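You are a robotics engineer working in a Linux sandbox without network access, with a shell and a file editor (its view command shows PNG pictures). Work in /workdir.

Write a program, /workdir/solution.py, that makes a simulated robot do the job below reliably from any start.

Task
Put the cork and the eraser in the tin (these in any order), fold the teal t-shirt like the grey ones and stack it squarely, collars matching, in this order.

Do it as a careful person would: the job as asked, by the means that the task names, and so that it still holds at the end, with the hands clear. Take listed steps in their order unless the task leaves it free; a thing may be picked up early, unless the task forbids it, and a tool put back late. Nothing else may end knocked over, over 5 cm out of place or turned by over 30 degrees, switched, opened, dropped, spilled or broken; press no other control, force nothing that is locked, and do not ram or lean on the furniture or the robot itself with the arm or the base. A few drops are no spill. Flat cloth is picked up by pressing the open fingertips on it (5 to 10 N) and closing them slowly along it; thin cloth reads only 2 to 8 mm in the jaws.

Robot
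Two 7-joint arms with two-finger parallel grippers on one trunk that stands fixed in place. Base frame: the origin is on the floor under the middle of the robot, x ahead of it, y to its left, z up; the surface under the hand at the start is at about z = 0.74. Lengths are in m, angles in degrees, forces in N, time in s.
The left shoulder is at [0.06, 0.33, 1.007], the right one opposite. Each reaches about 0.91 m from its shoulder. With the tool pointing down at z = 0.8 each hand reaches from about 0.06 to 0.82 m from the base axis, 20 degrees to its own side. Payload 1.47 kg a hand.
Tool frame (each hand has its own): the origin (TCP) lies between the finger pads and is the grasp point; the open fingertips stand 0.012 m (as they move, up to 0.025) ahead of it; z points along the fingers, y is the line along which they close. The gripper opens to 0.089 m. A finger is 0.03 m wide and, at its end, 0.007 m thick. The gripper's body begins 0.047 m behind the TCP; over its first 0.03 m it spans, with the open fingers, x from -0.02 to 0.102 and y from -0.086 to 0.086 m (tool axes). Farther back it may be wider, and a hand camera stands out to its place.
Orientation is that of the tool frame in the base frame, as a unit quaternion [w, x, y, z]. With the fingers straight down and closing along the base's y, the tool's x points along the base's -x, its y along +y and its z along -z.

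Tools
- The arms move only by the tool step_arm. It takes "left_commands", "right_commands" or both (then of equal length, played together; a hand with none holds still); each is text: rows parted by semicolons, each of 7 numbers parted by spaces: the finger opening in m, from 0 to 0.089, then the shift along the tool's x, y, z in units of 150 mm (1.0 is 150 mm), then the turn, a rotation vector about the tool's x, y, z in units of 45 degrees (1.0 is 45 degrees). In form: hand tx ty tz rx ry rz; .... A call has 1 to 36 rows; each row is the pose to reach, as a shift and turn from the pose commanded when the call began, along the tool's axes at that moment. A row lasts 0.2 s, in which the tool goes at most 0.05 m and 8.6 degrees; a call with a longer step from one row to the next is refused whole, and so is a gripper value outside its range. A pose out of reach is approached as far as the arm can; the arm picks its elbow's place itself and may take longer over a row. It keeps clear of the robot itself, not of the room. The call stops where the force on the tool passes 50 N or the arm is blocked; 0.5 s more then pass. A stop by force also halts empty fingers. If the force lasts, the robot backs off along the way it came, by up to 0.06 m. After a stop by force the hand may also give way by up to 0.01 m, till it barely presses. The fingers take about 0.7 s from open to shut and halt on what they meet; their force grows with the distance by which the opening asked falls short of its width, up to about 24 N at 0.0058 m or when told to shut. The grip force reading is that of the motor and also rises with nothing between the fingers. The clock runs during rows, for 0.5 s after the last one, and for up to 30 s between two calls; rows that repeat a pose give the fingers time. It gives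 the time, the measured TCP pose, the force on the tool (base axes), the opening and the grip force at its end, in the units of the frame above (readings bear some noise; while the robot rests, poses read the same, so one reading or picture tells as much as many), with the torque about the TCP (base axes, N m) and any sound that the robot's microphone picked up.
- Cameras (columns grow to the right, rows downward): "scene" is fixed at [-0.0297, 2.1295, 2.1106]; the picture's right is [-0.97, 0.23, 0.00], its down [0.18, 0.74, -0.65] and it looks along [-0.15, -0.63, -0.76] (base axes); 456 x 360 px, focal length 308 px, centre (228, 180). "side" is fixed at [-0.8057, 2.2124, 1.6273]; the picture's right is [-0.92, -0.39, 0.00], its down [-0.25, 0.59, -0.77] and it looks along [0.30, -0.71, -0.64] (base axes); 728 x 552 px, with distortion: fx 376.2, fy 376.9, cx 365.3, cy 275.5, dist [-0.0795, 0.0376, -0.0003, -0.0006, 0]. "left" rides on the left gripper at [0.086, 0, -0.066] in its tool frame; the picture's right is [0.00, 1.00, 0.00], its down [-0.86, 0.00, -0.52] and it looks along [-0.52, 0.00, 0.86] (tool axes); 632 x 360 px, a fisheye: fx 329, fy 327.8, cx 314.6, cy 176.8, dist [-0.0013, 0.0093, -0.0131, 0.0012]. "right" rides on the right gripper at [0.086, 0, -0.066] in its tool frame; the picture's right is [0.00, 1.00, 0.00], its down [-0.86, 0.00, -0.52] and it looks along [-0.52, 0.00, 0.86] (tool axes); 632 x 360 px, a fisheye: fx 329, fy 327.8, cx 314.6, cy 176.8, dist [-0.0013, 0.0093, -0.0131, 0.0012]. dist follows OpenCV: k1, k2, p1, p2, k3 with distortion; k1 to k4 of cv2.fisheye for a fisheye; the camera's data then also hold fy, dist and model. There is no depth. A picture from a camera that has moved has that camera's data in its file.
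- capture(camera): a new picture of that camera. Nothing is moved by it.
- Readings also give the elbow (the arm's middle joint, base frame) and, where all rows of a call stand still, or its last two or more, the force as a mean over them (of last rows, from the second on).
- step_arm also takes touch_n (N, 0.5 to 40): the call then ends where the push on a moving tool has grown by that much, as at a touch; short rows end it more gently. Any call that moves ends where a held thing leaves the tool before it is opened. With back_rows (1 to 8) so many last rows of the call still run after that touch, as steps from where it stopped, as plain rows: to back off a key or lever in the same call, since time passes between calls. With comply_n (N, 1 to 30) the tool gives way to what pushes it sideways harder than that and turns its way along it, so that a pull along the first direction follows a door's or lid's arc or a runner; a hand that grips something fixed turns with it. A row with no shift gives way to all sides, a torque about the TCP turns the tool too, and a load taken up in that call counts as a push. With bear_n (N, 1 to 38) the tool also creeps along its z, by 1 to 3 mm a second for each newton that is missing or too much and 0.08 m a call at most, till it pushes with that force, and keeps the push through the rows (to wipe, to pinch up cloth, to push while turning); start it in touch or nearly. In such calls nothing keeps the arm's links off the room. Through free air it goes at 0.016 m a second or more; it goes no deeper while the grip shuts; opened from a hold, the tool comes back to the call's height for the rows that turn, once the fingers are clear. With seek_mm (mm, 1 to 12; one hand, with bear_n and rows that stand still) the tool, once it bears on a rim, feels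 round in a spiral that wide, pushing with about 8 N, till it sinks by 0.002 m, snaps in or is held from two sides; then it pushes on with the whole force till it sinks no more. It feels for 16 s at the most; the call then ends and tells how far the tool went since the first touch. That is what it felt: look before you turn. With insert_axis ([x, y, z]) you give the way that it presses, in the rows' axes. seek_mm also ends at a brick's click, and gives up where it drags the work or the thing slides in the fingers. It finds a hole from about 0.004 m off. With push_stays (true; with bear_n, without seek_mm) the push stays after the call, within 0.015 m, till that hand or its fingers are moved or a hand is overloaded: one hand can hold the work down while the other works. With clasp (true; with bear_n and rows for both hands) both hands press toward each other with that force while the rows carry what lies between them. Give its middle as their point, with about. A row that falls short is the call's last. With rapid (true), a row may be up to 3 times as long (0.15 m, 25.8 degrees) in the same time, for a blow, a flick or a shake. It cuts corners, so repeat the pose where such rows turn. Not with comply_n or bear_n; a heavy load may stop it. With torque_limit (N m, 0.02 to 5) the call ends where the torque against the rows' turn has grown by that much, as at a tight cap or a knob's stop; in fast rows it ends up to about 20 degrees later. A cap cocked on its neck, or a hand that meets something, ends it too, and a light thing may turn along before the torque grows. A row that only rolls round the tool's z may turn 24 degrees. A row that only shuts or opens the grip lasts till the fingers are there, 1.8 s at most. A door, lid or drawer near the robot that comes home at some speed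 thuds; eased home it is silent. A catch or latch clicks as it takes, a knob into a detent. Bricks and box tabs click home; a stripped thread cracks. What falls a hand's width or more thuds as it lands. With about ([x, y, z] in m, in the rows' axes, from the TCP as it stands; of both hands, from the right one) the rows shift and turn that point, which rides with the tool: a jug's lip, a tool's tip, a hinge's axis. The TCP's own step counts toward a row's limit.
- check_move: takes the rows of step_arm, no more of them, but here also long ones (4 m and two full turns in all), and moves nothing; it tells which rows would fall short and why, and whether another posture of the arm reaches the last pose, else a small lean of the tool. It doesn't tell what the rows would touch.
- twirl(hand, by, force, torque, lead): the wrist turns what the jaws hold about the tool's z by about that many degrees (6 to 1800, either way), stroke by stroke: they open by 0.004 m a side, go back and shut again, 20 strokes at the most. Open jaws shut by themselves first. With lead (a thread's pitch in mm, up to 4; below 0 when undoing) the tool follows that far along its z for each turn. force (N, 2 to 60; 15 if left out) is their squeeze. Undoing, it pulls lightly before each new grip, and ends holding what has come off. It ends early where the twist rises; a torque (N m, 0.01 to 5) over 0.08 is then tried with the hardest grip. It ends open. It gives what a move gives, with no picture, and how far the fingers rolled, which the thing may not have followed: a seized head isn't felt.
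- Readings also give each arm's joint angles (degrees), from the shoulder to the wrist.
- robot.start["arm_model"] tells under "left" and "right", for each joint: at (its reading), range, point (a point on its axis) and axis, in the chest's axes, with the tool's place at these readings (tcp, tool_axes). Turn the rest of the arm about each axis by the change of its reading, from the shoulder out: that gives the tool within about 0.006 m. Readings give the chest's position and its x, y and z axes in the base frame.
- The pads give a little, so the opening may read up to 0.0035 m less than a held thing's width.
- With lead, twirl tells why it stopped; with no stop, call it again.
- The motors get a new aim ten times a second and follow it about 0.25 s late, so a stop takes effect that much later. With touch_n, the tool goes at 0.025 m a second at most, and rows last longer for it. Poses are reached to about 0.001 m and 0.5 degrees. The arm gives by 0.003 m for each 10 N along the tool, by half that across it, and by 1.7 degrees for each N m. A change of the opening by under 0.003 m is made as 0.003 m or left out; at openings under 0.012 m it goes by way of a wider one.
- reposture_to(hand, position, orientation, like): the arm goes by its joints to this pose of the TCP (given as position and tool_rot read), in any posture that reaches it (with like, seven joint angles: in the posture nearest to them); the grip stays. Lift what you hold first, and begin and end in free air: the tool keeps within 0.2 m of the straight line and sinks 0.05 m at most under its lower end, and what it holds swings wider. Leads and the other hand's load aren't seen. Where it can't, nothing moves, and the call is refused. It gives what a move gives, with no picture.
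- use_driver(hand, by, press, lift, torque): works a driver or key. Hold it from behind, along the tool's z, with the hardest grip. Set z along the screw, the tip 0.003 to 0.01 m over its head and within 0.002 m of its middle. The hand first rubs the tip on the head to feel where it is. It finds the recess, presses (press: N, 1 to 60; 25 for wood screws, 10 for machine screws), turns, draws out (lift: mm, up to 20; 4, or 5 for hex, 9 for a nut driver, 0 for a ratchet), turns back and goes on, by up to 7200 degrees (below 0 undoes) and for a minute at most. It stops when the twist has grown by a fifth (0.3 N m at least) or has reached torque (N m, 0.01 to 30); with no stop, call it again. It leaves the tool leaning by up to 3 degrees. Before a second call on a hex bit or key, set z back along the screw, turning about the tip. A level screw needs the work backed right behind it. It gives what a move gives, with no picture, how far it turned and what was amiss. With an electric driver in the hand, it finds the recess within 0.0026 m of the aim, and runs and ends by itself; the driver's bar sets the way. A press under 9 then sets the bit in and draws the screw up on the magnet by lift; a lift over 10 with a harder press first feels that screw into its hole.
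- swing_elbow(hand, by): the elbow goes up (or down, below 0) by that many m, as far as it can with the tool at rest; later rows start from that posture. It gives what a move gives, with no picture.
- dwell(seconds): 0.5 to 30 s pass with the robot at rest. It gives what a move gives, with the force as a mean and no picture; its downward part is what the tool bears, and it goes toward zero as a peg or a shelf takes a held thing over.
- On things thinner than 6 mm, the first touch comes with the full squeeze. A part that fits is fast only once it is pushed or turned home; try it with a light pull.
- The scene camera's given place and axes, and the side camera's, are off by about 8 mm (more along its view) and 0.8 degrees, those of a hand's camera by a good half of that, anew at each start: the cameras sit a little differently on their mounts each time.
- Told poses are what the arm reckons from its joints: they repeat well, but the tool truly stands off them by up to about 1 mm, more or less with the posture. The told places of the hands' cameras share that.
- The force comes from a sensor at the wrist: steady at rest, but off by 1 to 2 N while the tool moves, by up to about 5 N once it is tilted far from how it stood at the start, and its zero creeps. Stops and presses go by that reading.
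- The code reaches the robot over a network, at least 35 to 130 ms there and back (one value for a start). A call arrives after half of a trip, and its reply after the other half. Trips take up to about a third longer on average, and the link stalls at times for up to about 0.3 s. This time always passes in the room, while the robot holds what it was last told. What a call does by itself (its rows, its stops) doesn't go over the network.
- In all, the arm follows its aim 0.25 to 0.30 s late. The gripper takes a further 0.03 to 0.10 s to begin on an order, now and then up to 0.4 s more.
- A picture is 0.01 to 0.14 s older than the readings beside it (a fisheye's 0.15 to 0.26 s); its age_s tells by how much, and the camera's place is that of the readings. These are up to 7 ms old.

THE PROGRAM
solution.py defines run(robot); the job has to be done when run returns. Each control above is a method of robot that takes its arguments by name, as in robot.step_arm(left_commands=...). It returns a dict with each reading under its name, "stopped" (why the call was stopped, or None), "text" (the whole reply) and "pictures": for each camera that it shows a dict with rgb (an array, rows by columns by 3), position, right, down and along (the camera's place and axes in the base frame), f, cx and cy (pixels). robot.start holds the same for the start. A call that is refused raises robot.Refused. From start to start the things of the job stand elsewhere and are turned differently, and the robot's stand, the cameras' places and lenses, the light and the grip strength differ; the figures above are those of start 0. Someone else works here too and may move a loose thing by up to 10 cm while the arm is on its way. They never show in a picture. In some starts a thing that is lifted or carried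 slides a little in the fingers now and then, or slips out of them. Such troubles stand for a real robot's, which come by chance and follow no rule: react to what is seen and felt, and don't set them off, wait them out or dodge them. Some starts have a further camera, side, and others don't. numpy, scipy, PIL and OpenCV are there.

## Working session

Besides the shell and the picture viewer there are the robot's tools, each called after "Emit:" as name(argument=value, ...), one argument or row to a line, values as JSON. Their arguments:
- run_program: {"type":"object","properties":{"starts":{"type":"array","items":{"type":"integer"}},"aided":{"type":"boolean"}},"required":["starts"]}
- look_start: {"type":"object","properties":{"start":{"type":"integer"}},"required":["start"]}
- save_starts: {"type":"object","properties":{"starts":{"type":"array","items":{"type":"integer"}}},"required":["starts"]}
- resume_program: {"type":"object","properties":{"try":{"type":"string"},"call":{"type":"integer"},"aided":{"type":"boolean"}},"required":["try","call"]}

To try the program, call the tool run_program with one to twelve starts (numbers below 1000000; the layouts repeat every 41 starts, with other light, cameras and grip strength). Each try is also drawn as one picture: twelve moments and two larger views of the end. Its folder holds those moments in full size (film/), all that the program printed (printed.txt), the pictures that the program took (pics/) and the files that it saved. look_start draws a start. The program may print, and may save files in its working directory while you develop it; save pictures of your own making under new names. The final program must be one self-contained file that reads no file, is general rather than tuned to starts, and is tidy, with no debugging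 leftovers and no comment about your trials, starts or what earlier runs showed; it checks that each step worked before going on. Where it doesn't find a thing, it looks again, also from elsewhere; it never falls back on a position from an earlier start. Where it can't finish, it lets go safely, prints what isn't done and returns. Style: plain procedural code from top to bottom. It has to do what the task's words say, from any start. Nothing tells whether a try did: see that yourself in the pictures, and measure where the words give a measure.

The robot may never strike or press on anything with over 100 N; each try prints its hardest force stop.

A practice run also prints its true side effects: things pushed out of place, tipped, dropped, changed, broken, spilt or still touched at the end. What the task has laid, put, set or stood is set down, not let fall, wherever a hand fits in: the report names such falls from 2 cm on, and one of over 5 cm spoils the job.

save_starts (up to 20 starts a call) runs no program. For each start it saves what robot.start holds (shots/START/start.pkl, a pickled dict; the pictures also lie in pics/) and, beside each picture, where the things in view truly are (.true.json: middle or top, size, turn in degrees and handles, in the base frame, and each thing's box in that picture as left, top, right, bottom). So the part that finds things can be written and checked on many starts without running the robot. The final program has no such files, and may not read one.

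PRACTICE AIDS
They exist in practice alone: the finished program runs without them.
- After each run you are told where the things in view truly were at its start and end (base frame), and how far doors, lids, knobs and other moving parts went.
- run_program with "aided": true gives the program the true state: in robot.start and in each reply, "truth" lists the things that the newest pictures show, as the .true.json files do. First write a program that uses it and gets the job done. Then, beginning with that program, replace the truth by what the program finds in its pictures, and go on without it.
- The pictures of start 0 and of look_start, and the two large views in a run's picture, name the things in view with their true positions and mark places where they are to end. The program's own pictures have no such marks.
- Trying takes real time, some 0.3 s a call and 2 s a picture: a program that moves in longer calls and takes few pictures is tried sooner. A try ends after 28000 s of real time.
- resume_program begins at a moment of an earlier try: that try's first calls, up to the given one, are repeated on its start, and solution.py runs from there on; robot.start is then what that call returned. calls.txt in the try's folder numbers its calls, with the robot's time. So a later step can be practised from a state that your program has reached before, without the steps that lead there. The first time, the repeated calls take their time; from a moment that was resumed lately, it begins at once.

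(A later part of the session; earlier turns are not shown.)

```bash
cd /workdir/dev; python3 fin.py 073 "864659:0.43,-0.354,-94 766123:0.45,-0.368,-89 780506:0.355,-0.31,-97 829861:0.437,-0.425,-89 920330:0.449,-0.424,-86 376304:0.378,-0.423,-89 143472:0.393,-0.368,-91 714629:0.435,-0.426,-89 199570:0.407,-0.366,-92 547506:0.408,-0.339,-100 195012:0.386,-0.427,-89 180118:0.399,-0.414,-92"; ls; ls /workdir
```

```text
864659 size 226 x 179 box 232 x 196 off [ 6. -2.] yaw -3.1 beyond the pile (collar, fold, left, right) [ 7. -4. -4. 11.] 29 pictures
766123 size 225 x 183 box 231 x 192 off [ 3. -0.] yaw 2.1 beyond the pile (collar, fold, left, right) [ 3. -1.  4. -1.] 29 pictures
780506 size 227 x 183 box 233 x 192 off [2. 2.] yaw 3.2 beyond the pile (collar, fold, left, right) [ 4. -1.  7. -4.] 34 pictures
829861 size 226 x 178 box 228 x 186 off [0. 3.] yaw 1.1 beyond the pile (collar, fold, left, right) [-0. -1. -1. -2.] 29 pictures
920330 size 224 x 181 box 227 x 189 off [-0. -3.] yaw 1.1 beyond the pile (collar, fold, left, right) [-1. -1. -1.  2.] 29 pictures
376304 size 225 x 186 box 228 x 198 off [4. 1.] yaw -0.5 beyond the pile (collar, fold, left, right) [ 2. -3.  6.  3.] 29 pictures
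143472 size 226 x 178 box 230 x 192 off [ 3. -1.] yaw 1.1 beyond the pile (collar, fold, left, right) [ 3. -3. -2.  5.] 30 pictures
714629 size 217 x 192 box 218 x 200 off [ 3. -4.] yaw 2.5 beyond the pile (collar, fold, left, right) [-4. -7.  2.  9.] 29 pictures
199570 size 218 x 179 box 221 x 184 off [6. 4.] yaw -1.5 beyond the pile (collar, fold, left, right) [-1. -7.  0. -5.] 29 pictures
547506 size 223 x 184 box 227 x 192 off [0. 1.] yaw 2.2 beyond the pile (collar, fold, left, right) [-1. -1.  3. -0.] 28 pictures
195012 size 221 x 185 box 221 x 198 off [ 3. -2.] yaw 2.0 beyond the pile (collar, fold, left, right) [-2. -6.  7.  2.] 29 pictures
180118 size 222 x 181 box 223 x 189 off [3. 2.] yaw 0.2 beyond the pile (collar, fold, left, right) [ 1. -6.  4. -4.] 29 pictures
callno.sh
cam.py
cf.sh
crop.py
e1.py
e2.py
e3.py
expo.py
f2.py
f3.py
fin.py
fold1.py
jl.py
kin.py
lib.py
load.py
log.txt
m.jpg
m2.jpg
m_a.png
m_b.png
m_c.png
mk.sh
mont.py
mp.py
r10.py
r11.py
r12.py
r13.py
r2.py
r3.py
r4.py
r5.py
r6.py
r7.py
r8.py
r9.py
rect.py
rep.py
s0.txt
s1.txt
seq.py
seq2.py
sim.py
sl.py
solution_072.py
sub.py
summ.py
t2.py
t7.py
t_b.py
t_c.py
t_c2.py
t_cal.py
t_col.py
t_fing.py
t_g.py
t_g2.py
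t_h.py
t_kin.py
t_l.py
t_lay.py
t_o.py
t_p.py
t_p2.py
t_p3.py
t_r.py
t_s.py
t_v.py
t_w.py
tv.py
v1.py
v2.py
v3.py
z.jpg
zm.py
__pycache__
dev
log.txt
pics
runs
shots
solution.py
src
src_bak1
src_bak2
src_bak3
src_bak4
start0
```

View /workdir/dev/m.jpg

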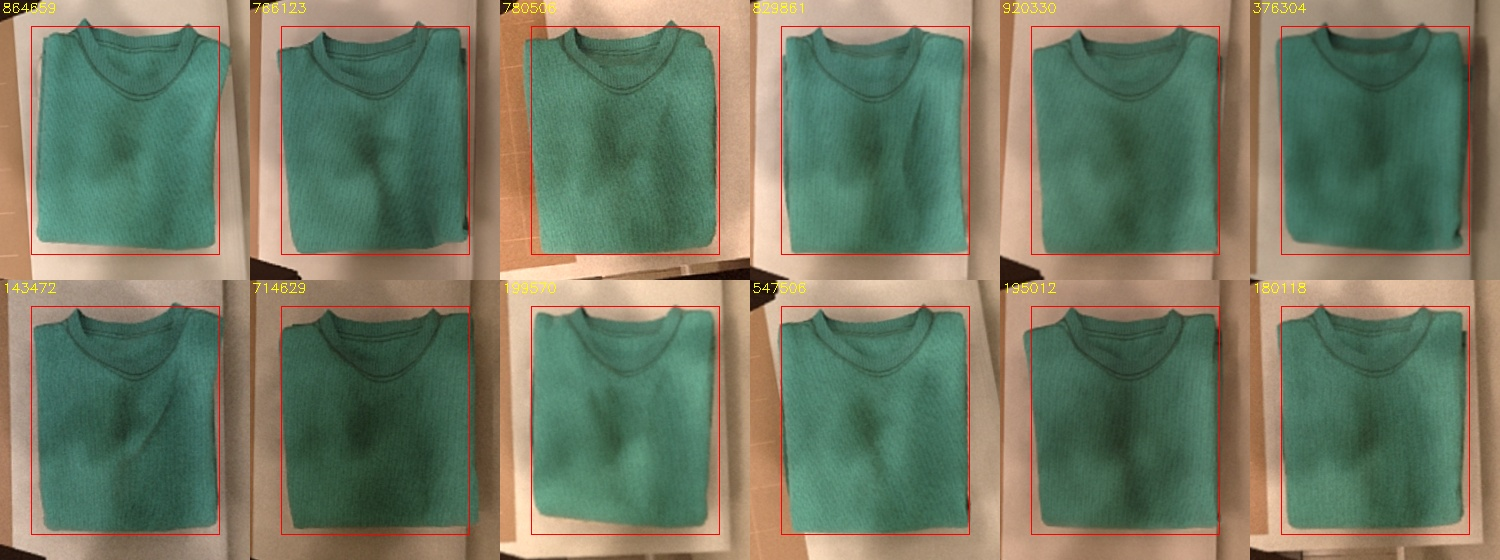

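```bash
cd /workdir; ls runs | tail -15; for d in runs/*073*; do echo $d; done; cat dev/seq2.py
```

```text
072_start581643
072_start687713
072_start761068
073_start143472
073_start180118
073_start195012
073_start199570
073_start376304
073_start547506
073_start714629
073_start766123
073_start780506
073_start829861
073_start864659
073_start920330
runs/073_start143472
runs/073_start180118
runs/073_start195012
runs/073_start199570
runs/073_start376304
runs/073_start547506
runs/073_start714629
runs/073_start766123
runs/073_start780506
runs/073_start829861
runs/073_start864659
runs/073_start920330
# collar ends: after the collar fold, staged, final
import sys,glob,json,cv2,os,numpy as np
exec(open('/workdir/src/dev_head.py').read().replace('open("log.txt"','open("/dev/null"'))
exec(''.join(open('/workdir/src/'+f).read() for f in ('a_motion.py','b_vision.py')))
def pic(f):
    p={k:np.array(v) if isinstance(v,list) else v for k,v in json.load(open(f[:-4]+'.json')).items()}; p['rgb']=cv2.imread(f)[...,::-1].copy(); return developed(p)
cols=[]
for d in [r for a in sys.argv[1:] for r in sorted(glob.glob('/workdir/runs/%s*'%a))]:
    fs=sorted(glob.glob(d+'/pics/*_right.png')); dev=os.path.exists(d+'/log.txt')
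    if len(fs)<20: continue
    fix=calibrate([pic(fs[0])],np.zeros(3),np.eye(3))*0; col=[]
    for k,h,yaw in ((-6,0.015,180),(-3,0.015,-25),(-1,0.057,0)):
        v=mounted(pic(fs[k-dev]),fix); c=cloth_in([v],h,yaw,0.8)
        if c is None: col.append(np.zeros((125,440,3),np.uint8)); continue
        xy=at(c,c['length']+0.002,0)+np.stack(np.meshgrid(-np.arange(125)*0.0005,-np.arange(-220,220)*0.0005,indexing='ij'),-1)@flat(c['yaw']).T
        px=project(v,np.dstack([xy,np.full(xy.shape[:2],TABLE+h)])).astype(np.float32)
        im=cv2.remap(v['rgb'],px[...,0],px[...,1],cv2.INTER_CUBIC); im=cv2.convertScaleAbs(im,alpha=150/np.median(im[...,1]))
        for x in range(0,440,20): cv2.line(im,(x,118),(x,125),(255,255,0),1)
        cv2.putText(im,d.split('start')[1],(180,110),0,0.5,(255,255,0),1); col.append(im)
    cols.append(np.hstack(col))
cv2.imwrite('/workdir/dev/m.jpg',np.vstack(cols)[...,::-1])
```

```bash
cd /workdir/dev; python3 seq2.py 073; cd ../runs; for d in 073_*; do echo $d $(wc -l < $d/calls.txt) $(wc -c < $d/printed.txt); done; cut -c1-150 073_start780506/calls.txt | head -190
```

```text
073_start143472 160 0
073_start180118 164 0
073_start195012 157 0
073_start199570 164 0
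073_start376304 157 0
073_start547506 156 0
073_start714629 164 0
073_start766123 166 0
073_start780506 178 0
073_start829861 165 0
073_start864659 164 0
073_start920330 165 0
1 3.4 s reposture_to
2 5.9 s reposture_to
3 5.9 s capture
4 9.3 s reposture_to
5 9.3 s capture
6 11.6 s reposture_to
7 11.6 s capture
8 17.7 s reposture_to
9 17.7 s capture
10 19.1 s reposture_to
11 19.2 s capture
12 27.3 s reposture_to
13 27.4 s capture
14 30.0 s reposture_to
15 31.2 s step_arm
16 31.2 s capture
17 32.3 s step_arm
18 32.3 s capture
19 34.8 s step_arm
20 36.0 s step_arm
21 40.7 s step_arm
22 42.9 s step_arm
23 44.9 s step_arm
24 46.2 s step_arm
25 47.5 s step_arm
26 48.6 s step_arm
27 51.0 s reposture_to
28 52.2 s step_arm
29 52.2 s capture
30 54.5 s reposture_to
31 57.4 s reposture_to
32 59.4 s step_arm
33 59.4 s capture
34 60.4 s step_arm
35 60.5 s capture
36 62.7 s step_arm
37 63.9 s step_arm
38 71.1 s step_arm
39 74.1 s step_arm
40 76.2 s step_arm
41 77.4 s step_arm
42 78.6 s step_arm
43 79.6 s step_arm
44 81.3 s reposture_to
45 82.9 s reposture_to
46 84.1 s step_arm
47 84.1 s capture
48 86.4 s reposture_to
49 86.5 s capture
50 91.0 s reposture_to
51 93.9 s reposture_to
52 93.9 s capture
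53 95.2 s step_arm
54 96.6 s step_arm
55 98.4 s step_arm
56 101.0 s step_arm
57 106.4 s step_arm
58 108.0 s step_arm
59 109.2 s step_arm
60 110.3 s step_arm
61 111.5 s step_arm
62 113.8 s reposture_to
63 118.7 s reposture_to
64 119.9 s step_arm
65 120.0 s capture
66 121.3 s reposture_to
67 121.3 s capture
68 123.3 s reposture_to
69 123.4 s capture
70 124.6 s step_arm
71 126.0 s step_arm
72 127.9 s step_arm
73 130.5 s step_arm
74 134.2 s step_arm
75 135.8 s step_arm
76 137.2 s step_arm
77 138.3 s step_arm
78 139.3 s step_arm
79 141.3 s reposture_to
80 142.5 s step_arm
81 142.6 s capture
82 147.8 s reposture_to
83 149.3 s reposture_to
84 151.1 s reposture_to
85 151.3 s capture
86 152.6 s step_arm
87 153.8 s step_arm
88 155.6 s step_arm
89 158.2 s step_arm
90 161.8 s step_arm
91 163.3 s step_arm
92 165.2 s step_arm
93 166.4 s step_arm
94 167.5 s step_arm
95 169.9 s reposture_to
96 174.6 s reposture_to
97 176.2 s step_arm
98 176.2 s capture
99 178.7 s reposture_to
100 182.4 s reposture_to
101 182.5 s capture
102 183.7 s step_arm
103 185.1 s step_arm
104 186.9 s step_arm
105 189.5 s step_arm
106 190.7 s step_arm
107 191.5 s step_arm
108 192.9 s step_arm
109 194.9 s step_arm
110 199.0 s reposture_to
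111 202.3 s reposture_to
112 203.5 s step_arm
113 203.6 s capture
114 204.7 s reposture_to
115 204.8 s capture
116 206.2 s reposture_to
117 206.3 s capture
118 208.0 s reposture_to
119 208.1 s capture
120 209.5 s reposture_to
121 209.5 s capture
122 211.7 s reposture_to
123 215.7 s reposture_to
124 215.8 s capture
125 217.0 s step_arm
126 218.6 s step_arm
127 220.4 s step_arm
128 223.0 s step_arm
129 225.7 s step_arm
130 233.0 s step_arm
131 234.4 s step_arm
132 235.6 s step_arm
133 236.7 s step_arm
134 237.7 s step_arm
135 241.6 s reposture_to
136 243.8 s reposture_to
137 245.2 s step_arm
138 245.2 s capture
139 247.4 s reposture_to
140 247.5 s capture
141 248.8 s reposture_to
142 248.8 s capture
143 256.4 s reposture_to
144 257.6 s step_arm
145 259.5 s step_arm
146 261.3 s step_arm
147 263.1 s step_arm
148 265.9 s step_arm
149 268.7 s step_arm
150 271.7 s step_arm
151 272.9 s step_arm
152 274.1 s step_arm
153 278.2 s reposture_to
154 279.0 s step_arm
155 279.1 s capture
156 281.9 s reposture_to
157 285.1 s reposture_to
158 285.1 s capture
159 286.4 s step_arm
160 287.8 s step_arm
161 289.8 s step_arm
162 291.6 s step_arm
163 294.2 s step_arm
164 295.2 s step_arm
165 300.6 s step_arm
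166 302.8 s step_arm
167 304.0 s step_arm
168 306.4 s step_arm
169 307.4 s step_arm
170 308.8 s step_arm
171 310.7 s step_arm
172 312.2 s step_arm
173 314.7 s reposture_to
174 316.9 s reposture_to
175 319.4 s reposture_to
176 320.8 s step_arm
177 320.8 s capture
178 324.5 s reposture_to
```

View /workdir/dev/m.jpg

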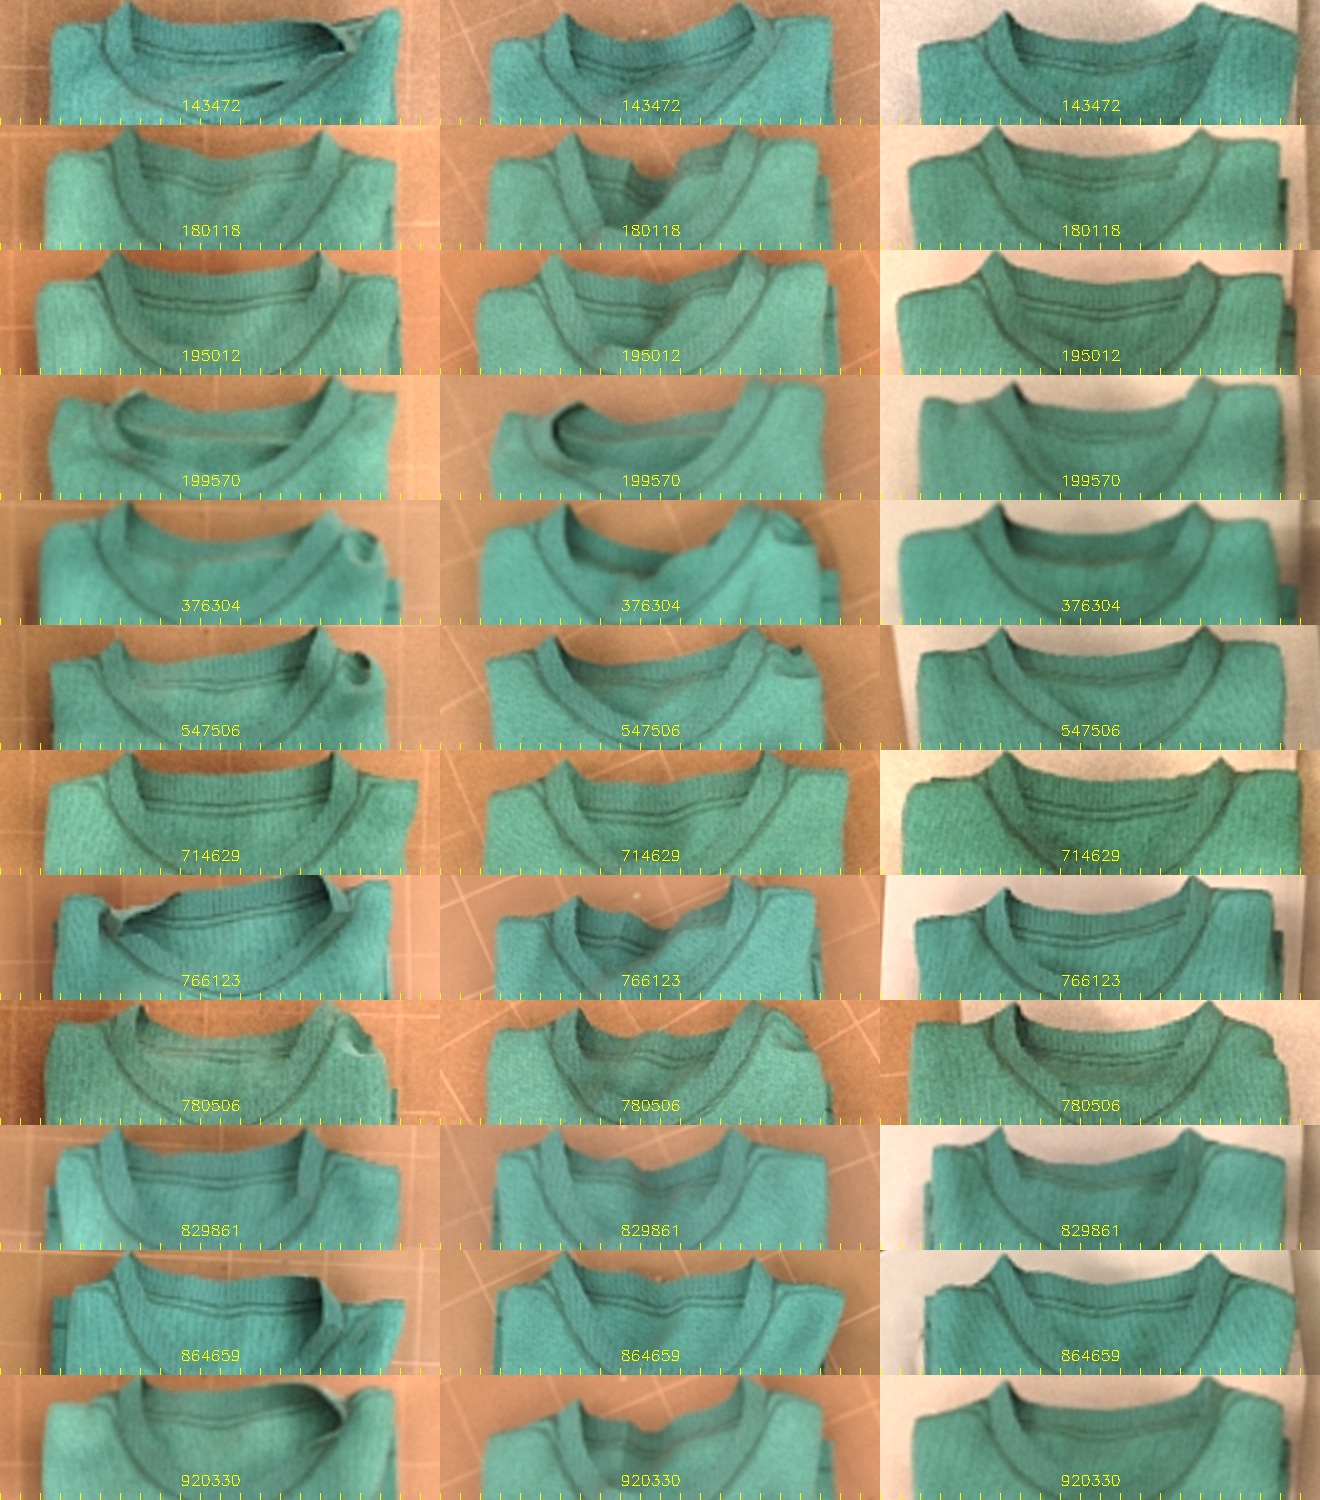

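```bash
cd /workdir; ls runs/073_start780506/pics | grep png | tr '\n' ' '; echo; ls runs/073_start780506; python3 - <<'E'
import glob,cv2,numpy as np
fs=sorted(glob.glob('/workdir/runs/073_start780506/pics/*.png'))
fs=[f for f in fs if f.endswith('right.png') or f.endswith('left.png')]
sel=fs[-15:]
ims=[]
for f in sel:
    im=cv2.imread(f); im=cv2.resize(im,(505,288)); cv2.putText(im,f.split('/')[-1],(5,20),0,0.6,(0,255,255),2); ims.append(im)
cv2.imwrite('/workdir/dev/m2.jpg',np.vstack([np.hstack(ims[i:i+3]) for i in range(0,15,3)]))
E
```

```text
000_left.png 000_right.png 000_scene.png 000_side.png 004_right.png 006_right.png 009_right.png 012_right.png 014_right.png 017_right.png 020_right.png 022_right.png 037_right.png 042_right.png 044_right.png 060_right.png 063_right.png 067_right.png 084_right.png 086_right.png 088_right.png 102_right.png 107_right.png 122_right.png 126_right.png 140_right.png 142_right.png 144_right.png 146_right.png 148_right.png 152_right.png 167_right.png 170_right.png 172_right.png 187_right.png 190_right.png 211_right.png 
calls.txt
film
film.png
pics
printed.txt
solution.py
```

View /workdir/dev/m2.jpg

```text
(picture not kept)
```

```bash
cd /workdir; sed -n 1,460p solution.py
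```

```text
"""Put the cork and the eraser in the tin, then fold the teal t-shirt and stack it on the grey ones.

The shirt lies face down. Its sleeves and sides are folded in, its upper half is laid over the
lower one, and the bundle is turned on the mat and drawn onto the pile by both hands.
Lengths are in m, angles in degrees, places in the base frame.
"""

import itertools

import cv2
import numpy as np
from scipy.ndimage import map_coordinates
from scipy.optimize import least_squares, minimize
from scipy.spatial.transform import Rotation

HANDS = ("left", "right")
OPEN = 0.089
TABLE = 0.7405
UP = np.array([0.0, 0.0, 1.0])
SIDEWAYS = np.array([0.0, 1.0, 0.0])
CAMERA = np.array([0.086, 0.0, -0.066])  # a hand's camera, in its tool frame
REST = {"left": np.array([0.25, 0.62, 1.08]), "right": np.array([0.3, -0.26, 1.3])}

# How an edge is laid over: it is drawn out by tug, lifted to ceiling at most and lowered at the slope fall;
# the fingers end rolled by roll, and then stroke it out by STROKE.
SIDE_FOLD = {"tug": 0.0, "ceiling": 0.2, "fall": 0.8, "roll": 20}
END_FOLD = {"tug": 0.06, "ceiling": 0.12, "fall": 2.0, "roll": 2}
STROKE = 0.035

arm = {}  # for each hand: its model, its latest readings and its camera's correction
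room = {}  # what has been found so far


class Stuck(Exception):
    """The job cannot go on."""


# ---------------------------------------------------------------- geometry

def rot(axis, angle):
    return Rotation.from_euler(axis, angle, degrees=True).as_matrix()


def flat(angle):
    """Turn in the table's plane: its columns point along the angle and to the left of it."""
    return rot("z", angle)[:2, :2]


def heading(way):
    return np.degrees(np.arctan2(way[1], way[0]))


def wrap(angle, period=360):
    return (angle + period / 2) % period - period / 2


def above(xy, height):
    return np.array([xy[0], xy[1], TABLE + height])


def level(way):
    return np.append(way, 0)


def down(yaw, pitch=0.0):
    """Fingers down and closing across yaw; the camera is on the side opposite to yaw, and pitch swings the fingers there."""
    return rot("z", yaw) @ np.diag([-1.0, 1.0, -1.0]) @ rot("y", pitch)


def finger_length(opening):
    return np.interp(opening, [0, 0.02, 0.04, 0.06, OPEN], [0.0245, 0.025, 0.0238, 0.021, 0.012])


def pose(tips, axes, opening):
    """The tool's place, axes and opening that put the middle of the fingertips at tips."""
    return tips - axes[:, 2] * finger_length(opening), axes, opening


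def tips_of(hand):
    return arm[hand]["place"] + arm[hand]["axes"][:, 2] * finger_length(arm[hand]["width"])


def here(hand, shift=(0, 0, 0), opening=None):
    """The hand's present pose, shifted or with another opening."""
    now = arm[hand]
    return now["place"] + shift, now["axes"], now["asked"] if opening is None else opening


def spaced(ways, step=0.04, turn=7.0):
    """Rows through each hand's poses, the hands keeping pace with each other."""
    rows = {hand: [poses[0]] for hand, poses in ways.items()}
    for i in range(1, len(next(iter(ways.values())))):
        legs = {hand: (w[i][0] - w[i - 1][0], Rotation.from_matrix(w[i - 1][1].T @ w[i][1]).as_rotvec())
                for hand, w in ways.items()}
        n = int(max(max(np.linalg.norm(d) / step, np.degrees(np.linalg.norm(r)) / turn) for d, r in legs.values())) + 1
        for hand, (d, r) in legs.items():
            place, axes, opening = ways[hand][i - 1]
            change = ways[hand][i][2] - opening
            for f in np.arange(1, n + 1) / n:
                rows[hand].append((place + f * d, axes @ Rotation.from_rotvec(f * r).as_matrix(), opening + f * change))
    return rows


# ---------------------------------------------------------------- the arms' postures

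def shoulder(hand):
    return room["chest"] + arm[hand]["model"]["point"][0]


def forward(hand, joints):
    """For each posture: the tool's place and axes, and a point and the axis of each joint."""
    model = arm[hand]["model"]
    turn, shift = np.tile(np.eye(3), (len(joints), 1, 1)), np.tile(room["chest"], (len(joints), 1))
    points, axes = [], []
    for i in range(7):
        axis, point = np.array(model["axis"][i]), np.array(model["point"][i])
        points.append(turn @ point + shift)
        axes.append(turn @ axis)
        turn = turn @ Rotation.from_rotvec(np.radians(joints[:, i, None] - model["at"][i]) * axis).as_matrix()
        shift = points[-1] - turn @ point
    return turn @ model["tcp"] + shift, turn @ np.transpose(model["tool_axes"]), np.stack(points, 1), np.stack(axes, 1)


def solve(hand, joints, goal, steps):
    """The nearest postures that reach the goal, and by how much each misses it."""
    for i in range(steps + 1):
        place, tool, points, axes = forward(hand, joints)
        error = np.hstack([goal[0] - place, Rotation.from_matrix(goal[1] @ tool.transpose(0, 2, 1)).as_rotvec()])
        if i < steps:
            jacobian = np.concatenate([np.cross(axes, place[:, None] - points), axes], 2)
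            damped = jacobian.transpose(0, 2, 1) @ jacobian + 2e-4 * np.eye(6)
            change = np.degrees(jacobian @ np.linalg.solve(damped, error[..., None]))[..., 0]
            joints = joints + change / np.maximum(1, np.abs(change).max(1, keepdims=True) / 25)
    return joints, np.linalg.norm(error[:, :3], axis=1) + 0.1 * np.linalg.norm(error[:, 3:], axis=1)


def balls(hand, joints):
    """Centres and radii of balls that fill the arm."""
    place, tool, p, a = forward(hand, joints)
    sign = 1 if hand == "left" else -1
    bulge = p[:, 3] + 0.1 * sign * a[:, 3]
    waist = p[:, 4] - 0.18 * a[:, 4] * np.sign((a[:, 4] * (p[:, 4] - p[:, 3])).sum(1, keepdims=True))
    pedestal = [(p[:, 0] - drop * UP, 0.045) for drop in (0.05, 0.1)]
    parts = [*pedestal, (p[:, 0], 0.06), ((p[:, 0] + p[:, 2]) / 2, 0.055), (p[:, 2], 0.05), (p[:, 3], 0.05), (bulge, 0.052),
             (0.6 * bulge + 0.4 * waist + 0.025 * sign * a[:, 3], 0.052), (waist, 0.05), ((waist + p[:, 4]) / 2, 0.05),
             (p[:, 4], 0.05), (p[:, 4] + 0.05 * sign * a[:, 5], 0.045), (p[:, 4] - 0.03 * sign * a[:, 5], 0.045),
             (p[:, 6] - 0.1 * tool[:, :, 2], 0.05), (p[:, 6], 0.045), (place + tool @ [0, 0.04, -0.08], 0.035),
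             (place + tool @ [0, -0.04, -0.08], 0.035), (place + tool @ CAMERA, 0.02)]
    return np.stack([centre for centre, _ in parts], 1), np.array([radius for _, radius in parts])


def wall_gap(hand, joints):
    """How far the arm keeps from the wall; the hand, whose place is known better than the elbow's, is given a credit."""
    centres, radii = balls(hand, joints)
    return (centres[..., 1] - radii + 0.025 * (np.arange(len(radii)) >= len(radii) - 5)).min(1) - room["wall"]


def swing_fault(hand, start, end):
    """How badly the swing from one posture to another nears the wall, dips toward the table or strays from its line."""
    swing = np.linspace(start, end, 12)
    centres, radii = balls(hand, swing)
    place, tool = forward(hand, swing)[:2]
    low = np.minimum((centres[..., 2] - radii).min(1), place[:, 2] + 0.02 * tool[:, 2, 2]) - TABLE
    wall = wall_gap(hand, swing)
    stray = np.linalg.norm(place[:, None] - np.linspace(place[0], place[-1], 20), axis=2).min(1).max()
    excess = [min(0.02, wall[0]) - wall.min(), min(0.12, low[0], low[-1]) - 0.02 - low.min(), stray - 0.19]
    return np.maximum(excess, 0) @ [40, 40, 5]


def arm_gap(first, second):
    """The least distance between two arms' balls over a motion."""
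    apart = np.linalg.norm(first[0][:, :, None] - second[0][:, None], axis=3)
    return (apart - first[1][:, None] - second[1]).min()


def trace(hand, joints, rows):
    """The joint paths by which the arm follows the rows from these postures, and by how much each misses them."""
    paths, worst = [], 0
    for row in rows:
        joints, miss = solve(hand, joints, row, 3)
        paths.append(joints)
        worst = np.maximum(worst, miss)
    return np.stack(paths, 1), worst


def reaching(hand, goal, near):
    """Postures that reach the goal, one of them close to near; the shoulder takes each in two ways."""
    bearing = heading(goal[0] - shoulder(hand)) * (1 if hand == "right" else -1)
    seeds = [[bearing + swing, 25, -swing, 100, 0, 70, wrist] for swing in range(-45, 111, 15) for wrist in (-110, 10, 130)]
    joints, miss = solve(hand, np.vstack([near, seeds]), goal, 30)
    joints = np.vstack([joints, joints * [1, -1, 1, 1, 1, 1, 1] + [180, 0, 180, 0, 0, 0, 0]])
    joints, miss = solve(hand, wrap(joints - [0, 0, 0, 90, 0, 0, 0]) + [0, 0, 0, 90, 0, 0, 0], goal, 2)
    limits = np.array(arm[hand]["model"]["range"])
    joints = joints[(miss < 0.001) & (joints > limits[:, 0]).all(1) & (joints < limits[:, 1]).all(1)]
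    return joints[[i for i in range(len(joints)) if (np.abs(joints[:i] - joints[i]).max(1, initial=0) > 4).all()]]


def postures(hand, rows):
    """The best postures to begin the rows in, as (fault, merit, joint path); a fault of 0 is none.

    A posture counts as bad as its close neighbours, since a small difference may grow along the rows.
    """
    limits, now = np.array(arm[hand]["model"]["range"]), arm[hand]["joints"]
    joints = reaching(hand, rows[0], now)
    if not len(joints):
        return []
    paths, misses = trace(hand, np.vstack([joints + [-swing, 0, swing, 0, 0, 0, 0] for swing in (0, -4, 4)]), rows)
    leeway = np.minimum(paths - limits[:, 0], np.minimum(limits[:, 1], 177) - paths).min((1, 2))
    wall = wall_gap(hand, paths.reshape(-1, 7)).reshape(3, len(joints), -1).min((0, 2))
    strain = np.maximum(8 - leeway, 0) / 8 + 400 * np.maximum(misses - 0.001, 0)
    faults = 40 * np.maximum(0.035 - wall, 0) + strain[:len(joints)]
    rated = []
    for fault, path in zip(faults, paths):
        twist = np.abs(path[[0, -1]]).mean(0) @ [0.02, 0, 0.03, 0, 0, 0, 0] + 0.1 * abs(path[0, 4])
        elbow_height = forward(hand, path)[2][:, 3, 2].min()
        merit = elbow_height - (twist + 0.03 * np.abs(path[0] - now).max()) / 90
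        rated.append((fault, merit - 0.08 * swing_fault(hand, now, path[0]), path))
    return sorted(rated, key=lambda option: option[0] - option[1])[:12]


def plan(ways):
    """The fault of the best postures for the hands' ways, and these postures."""
    rows = spaced(ways, 0.035, 8)
    options = {hand: postures(hand, rows[hand]) if hand in ways else [(0, 0, arm[hand]["joints"][None])] for hand in HANDS}
    bodies = {hand: [balls(hand, path) for _, _, path in options[hand]] for hand in HANDS}
    best = (np.inf, np.inf, None)
    for left, left_body in zip(options["left"], bodies["left"]):
        for right, right_body in zip(options["right"], bodies["right"]):
            fault = left[0] + right[0] + 30 * max(0.035 - arm_gap(left_body, right_body), 0)
            if fault - left[1] - right[1] < best[0]:
                best = (fault - left[1] - right[1], fault, {"left": left[2][0], "right": right[2][0]})
    return best[1:]


# ---------------------------------------------------------------- moving

def note(reply):
    """Keep the reply's readings."""
    for hand in HANDS:
        if hand + "_position" in reply:
            w, x, y, z = reply[hand + "_tool_rot"]
            place, joints, force = (np.array(reply[hand + key], float) for key in ("_position", "_joint angles", "_force"))
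            arm[hand].update(place=place, axes=Rotation.from_quat([x, y, z, w]).as_matrix(), joints=joints, force=force,
                             width=reply[hand + "_gripper_width"])
    return reply


def row_text(hand, rows):
    place, axes = arm[hand]["place"], arm[hand]["axes"]
    texts = []
    for to_place, to_axes, opening in rows:
        shift = axes.T @ (to_place - place) / 0.15
        turn = Rotation.from_matrix(axes.T @ to_axes).as_rotvec(degrees=True) / 45
        texts.append(" ".join(f"{n:.5f}" for n in (np.clip(opening, 0, OPEN), *shift, *turn)))
    return "; ".join(texts)


def nears_wall(rows, margin):
    """Whether the rows would take the right arm closer to the wall than the margin."""
    gaps = wall_gap("right", trace("right", arm["right"]["joints"][None], [here("right"), *rows.get("right", [])])[0][0])
    return gaps.min() < min(gaps[0] - 0.005, margin)


def play(robot, rows, **options):
    """Run the rows. False if the hands fell short or were stopped; room["stop"] tells why they were."""
    if nears_wall(rows, 0.003):
        room["stop"] = "the arm would meet the wall"
        return False
    count = len(next(iter(rows.values())))
    for part in np.array_split(np.arange(count), (count + 35) // 36):
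        texts = {hand + "_commands": row_text(hand, [rows[hand][i] for i in part]) for hand in rows}
        reply = note(robot.step_arm(**texts, **options))
        for hand in rows:
            arm[hand]["asked"] = rows[hand][part[-1]][2]
        room["stop"] = reply["stopped"]
        short = max(np.linalg.norm(arm[hand]["place"] - rows[hand][part[-1]][0]) for hand in rows)
        if room["stop"] or (short > 0.009 and "bear_n" not in options):
            return False
    return True


def move(robot, ways, step=0.04, turn=7.0, wait=0, **options):
    """Move the hands on straight lines through their poses, and stay for wait rows."""
    rows = spaced({hand: [here(hand), *poses] for hand, poses in ways.items()}, step, turn)
    return play(robot, {hand: r[1:] + r[-1:] * wait for hand, r in rows.items()}, **options)


def rise(robot, hands, height=0.12):
    """Take the fingertips up to this height; cloth that comes off them may stop them on the way."""
    for _ in range(3):
        low = [hand for hand in hands if tips_of(hand)[2] < TABLE + height - 0.02]
        if low:
            move(robot, {hand: [here(hand, (TABLE + height - tips_of(hand)[2]) * UP)] for hand in low})


def reposture(robot, hand, goal, joints, splits=2):
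    """Swing the arm to the goal in this posture; by way of a raised pose where the direct swing is awkward or refused."""
    now = arm[hand]["joints"]
    if swing_fault(hand, now, joints) < (0.05 if splits else 1):
        x, y, z, w = Rotation.from_matrix(goal[1]).as_quat().tolist()
        try:
            note(robot.reposture_to(hand=hand, position=goal[0].tolist(), orientation=[w, x, y, z], like=joints.tolist()))
            return np.linalg.norm(arm[hand]["place"] - goal[0]) < 0.01
        except robot.Refused:
            pass
    halfway = (now + joints) / 2
    place, axes = (part[0] for part in forward(hand, halfway[None])[:2])
    via = (np.maximum((2 * place + arm[hand]["place"] + goal[0]) / 4, [0.3, room["wall"] + 0.2, TABLE + 0.25]), axes)
    choices = reaching(hand, via, halfway) if splits else []
    if not len(choices):
        return False
    costs = [[swing_fault(hand, end, choice) + (np.abs(choice - end).max() / 300) ** 2 for choice in choices]
             for end in (now, joints)]
    halfway = choices[np.argmin(np.sum(costs, 0))]
    return reposture(robot, hand, via, halfway, splits - 1) and reposture(robot, hand, goal, joints, splits - 1)


def rest(robot, hand):
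    """Take a hand out of the way."""
    if np.linalg.norm(arm[hand]["place"] - REST[hand]) > 0.02:
        rise(robot, [hand])
        goal = (REST[hand], down(180 if hand == "left" else -150), arm[hand]["asked"])
        joints = plan({hand: [goal]})[1]
        if joints is not None:
            reposture(robot, hand, goal, joints[hand])


def swing_gap(first, joints):
    """How far the arms keep apart when first swings to its joints, and then the other one."""
    second = HANDS[first == "left"]
    swing = {hand: balls(hand, np.linspace(arm[hand]["joints"], joints[hand], 10)) for hand in HANDS}
    waiting, arrived = balls(second, arm[second]["joints"][None]), balls(first, joints[first][None])
    return min(arm_gap(swing[first], waiting), arm_gap(swing[second], arrived))


def get_ready(robot, ways):
    """Bring the hands to the first pose of their ways, in postures that suit the whole ways; resting first if need be."""
    rise(robot, ways)
    for attempt in range(2):
        joints = plan(ways)[1]
        if joints is None:
            break
        order = sorted(ways, key=lambda hand: swing_gap(hand, joints), reverse=True)
        if attempt or swing_gap(order[0], joints) > 0.01:
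            if all(reposture(robot, hand, ways[hand][0], joints[hand]) for hand in order):
                return
            rise(robot, ways)
        for hand in HANDS:
            rest(robot, hand)
    raise Stuck("the arms do not reach the place")


def leaning(hand, tips, axes, about):
    """The axes, tipped about the given level axis just so far that the arm reaches the tips, and that angle."""
    hand_length, wrist_offset, arm_length = 0.272, 0.076, 0.625
    about = about * np.sign(about @ np.cross(tips - shoulder(hand), UP))
    for angle in range(46):
        tipped = Rotation.from_rotvec(about * angle, degrees=True).as_matrix() @ axes
        back = shoulder(hand) - tips + hand_length * tipped[:, 2]
        along = back @ tipped[:, 2]
        if np.hypot(np.linalg.norm(back - along * tipped[:, 2]) - wrist_offset, along) < arm_length:
            break
    return tipped, angle


# ---------------------------------------------------------------- cameras

def mounted(picture, fix):
    """The picture with its camera corrected by fix, a shift and a turn in the camera's axes."""
    axes = np.stack([picture["right"], picture["down"], picture["along"]], 1)
    return dict(picture, eye=picture["position"] + axes @ fix[:3], axes=axes @ Rotation.from_rotvec(fix[3:]).as_matrix())


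def bend(view, angle):
    """The fisheye's distortion at this angle off its axis."""
    return np.polyval([*view["dist"][::-1], 1], angle * angle)


def project(view, points):
    x, y, z = np.moveaxis((points - view["eye"]) @ view["axes"], -1, 0)
    radius = np.hypot(x, y) + 1e-12
    angle = np.minimum(np.arctan2(radius, z), 1.3)
    scale = angle * bend(view, angle) / radius
    return np.stack([view["cx"] + view["f"] * scale * x, view["cy"] + view["fy"] * scale * y], -1)


def on_level(view, pixels, height):
    """Where the pixels' rays meet the level at this height over the table."""
    a, b = (pixels[..., 0] - view["cx"]) / view["f"], (pixels[..., 1] - view["cy"]) / view["fy"]
    angle = radius = np.hypot(a, b) + 1e-12
    for _ in range(5):
        angle = radius / bend(view, angle)
    ray = np.stack([a * np.sin(angle) / radius, b * np.sin(angle) / radius, np.cos(angle)], -1) @ view["axes"].T
    return view["eye"] + ray * ((TABLE + height - view["eye"][2]) / np.minimum(ray[..., 2], -0.05))[..., None]


def sample(image, pixels):
    return map_coordinates(image, [pixels[..., 1], pixels[..., 0]], order=1)


def developed(picture):
    """The picture with its tone, the log of its colours; what the dark fingers hide is NaN."""
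    colours = cv2.GaussianBlur(picture["rgb"].astype(np.float32), (0, 0), 0.7)
    light = colours.max(2)
    dark = cv2.morphologyEx((light < 0.42 * np.median(light)).astype(np.uint8), cv2.MORPH_OPEN, np.ones((11, 11), np.uint8))
    tone = np.log(colours + 8)
    tone[cv2.dilate(dark, np.ones((9, 9), np.uint8)) > 0] = np.nan
    clear = cv2.erode(1 - dark, np.ones((15, 15), np.uint8), borderValue=0).astype(float)
    return dict(picture, colours=colours, tone=tone, clear=clear)


def snap(robot, hand):
    picture = robot.capture(camera=hand)["pictures"][hand]
    return mounted(developed(picture), arm[hand]["fix"])


def look(robot, xy, yaw=-180, height=0.4, slant=0):
    """A view of the place from above, slanted as far as the arm needs to reach."""
    hand = room["looker"]
    for slant, yaw in itertools.product(range(slant, 50, 8), (yaw, heading(shoulder(hand) - above(xy, 0)))):
        axes = down(yaw, 31 + slant)
        eye = above(xy + flat(yaw)[:, 0] * height * np.tan(np.radians(slant)), height)
        ways = {hand: [(eye - axes @ CAMERA, axes, OPEN)]}
        if postures(hand, ways[hand]):
            break
    rest(robot, HANDS[hand == "left"])
    get_ready(robot, ways)
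    if arm[hand]["asked"] < OPEN:
        move(robot, {hand: [here(hand, opening=OPEN)]})
    return snap(robot, hand)


def plan_view(view, height, middle, yaw, reach, cell):
    """The view's grey tone laid on a level, rows running along yaw, and the place of each cell."""
    steps = np.arange(-round(reach / cell), round(reach / cell) + 1) * cell
    xy = middle + np.stack(np.meshgrid(steps, steps, indexing="ij"), -1) @ flat(yaw).T
    pixels = project(view, np.dstack([xy, np.full(xy.shape[:2], TABLE + height)])).astype(np.float32)
    return cv2.remap(view["tone"].mean(2), pixels[..., 0], pixels[..., 1], cv2.INTER_LINEAR, borderValue=np.nan), xy


def finger_ends(pictures):
    """The pixels of the open fingers' ends, which are dark in all pictures."""
    light = np.max([picture["rgb"].max(2) for picture in pictures], 0).astype(np.float32)
    ends = []
    for left in (110, 400):
        window = cv2.resize(light[200:300, left:left + 120], None, fx=4, fy=4)
        _, labels, stats, _ = cv2.connectedComponentsWithStats((window < 0.45 * np.median(window[:60])).astype(np.uint8))
        if len(stats) < 2:
            return None
        finger = labels == 1 + stats[1:, cv2.CC_STAT_AREA].argmax()
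        top = np.argmax(finger[:-24].sum(1) > 48)
        across = np.flatnonzero(finger[top + 24])
        if not 75 < len(across) < 125:
            return None
        ends.append([left + across.mean() / 4 - 0.375, 199.5 + top / 4])
    return np.array(ends)


def teal_edge(view):
    """The clearly seen pixels of the teal shirt's edge, and each pixel's distance inside that edge."""
```

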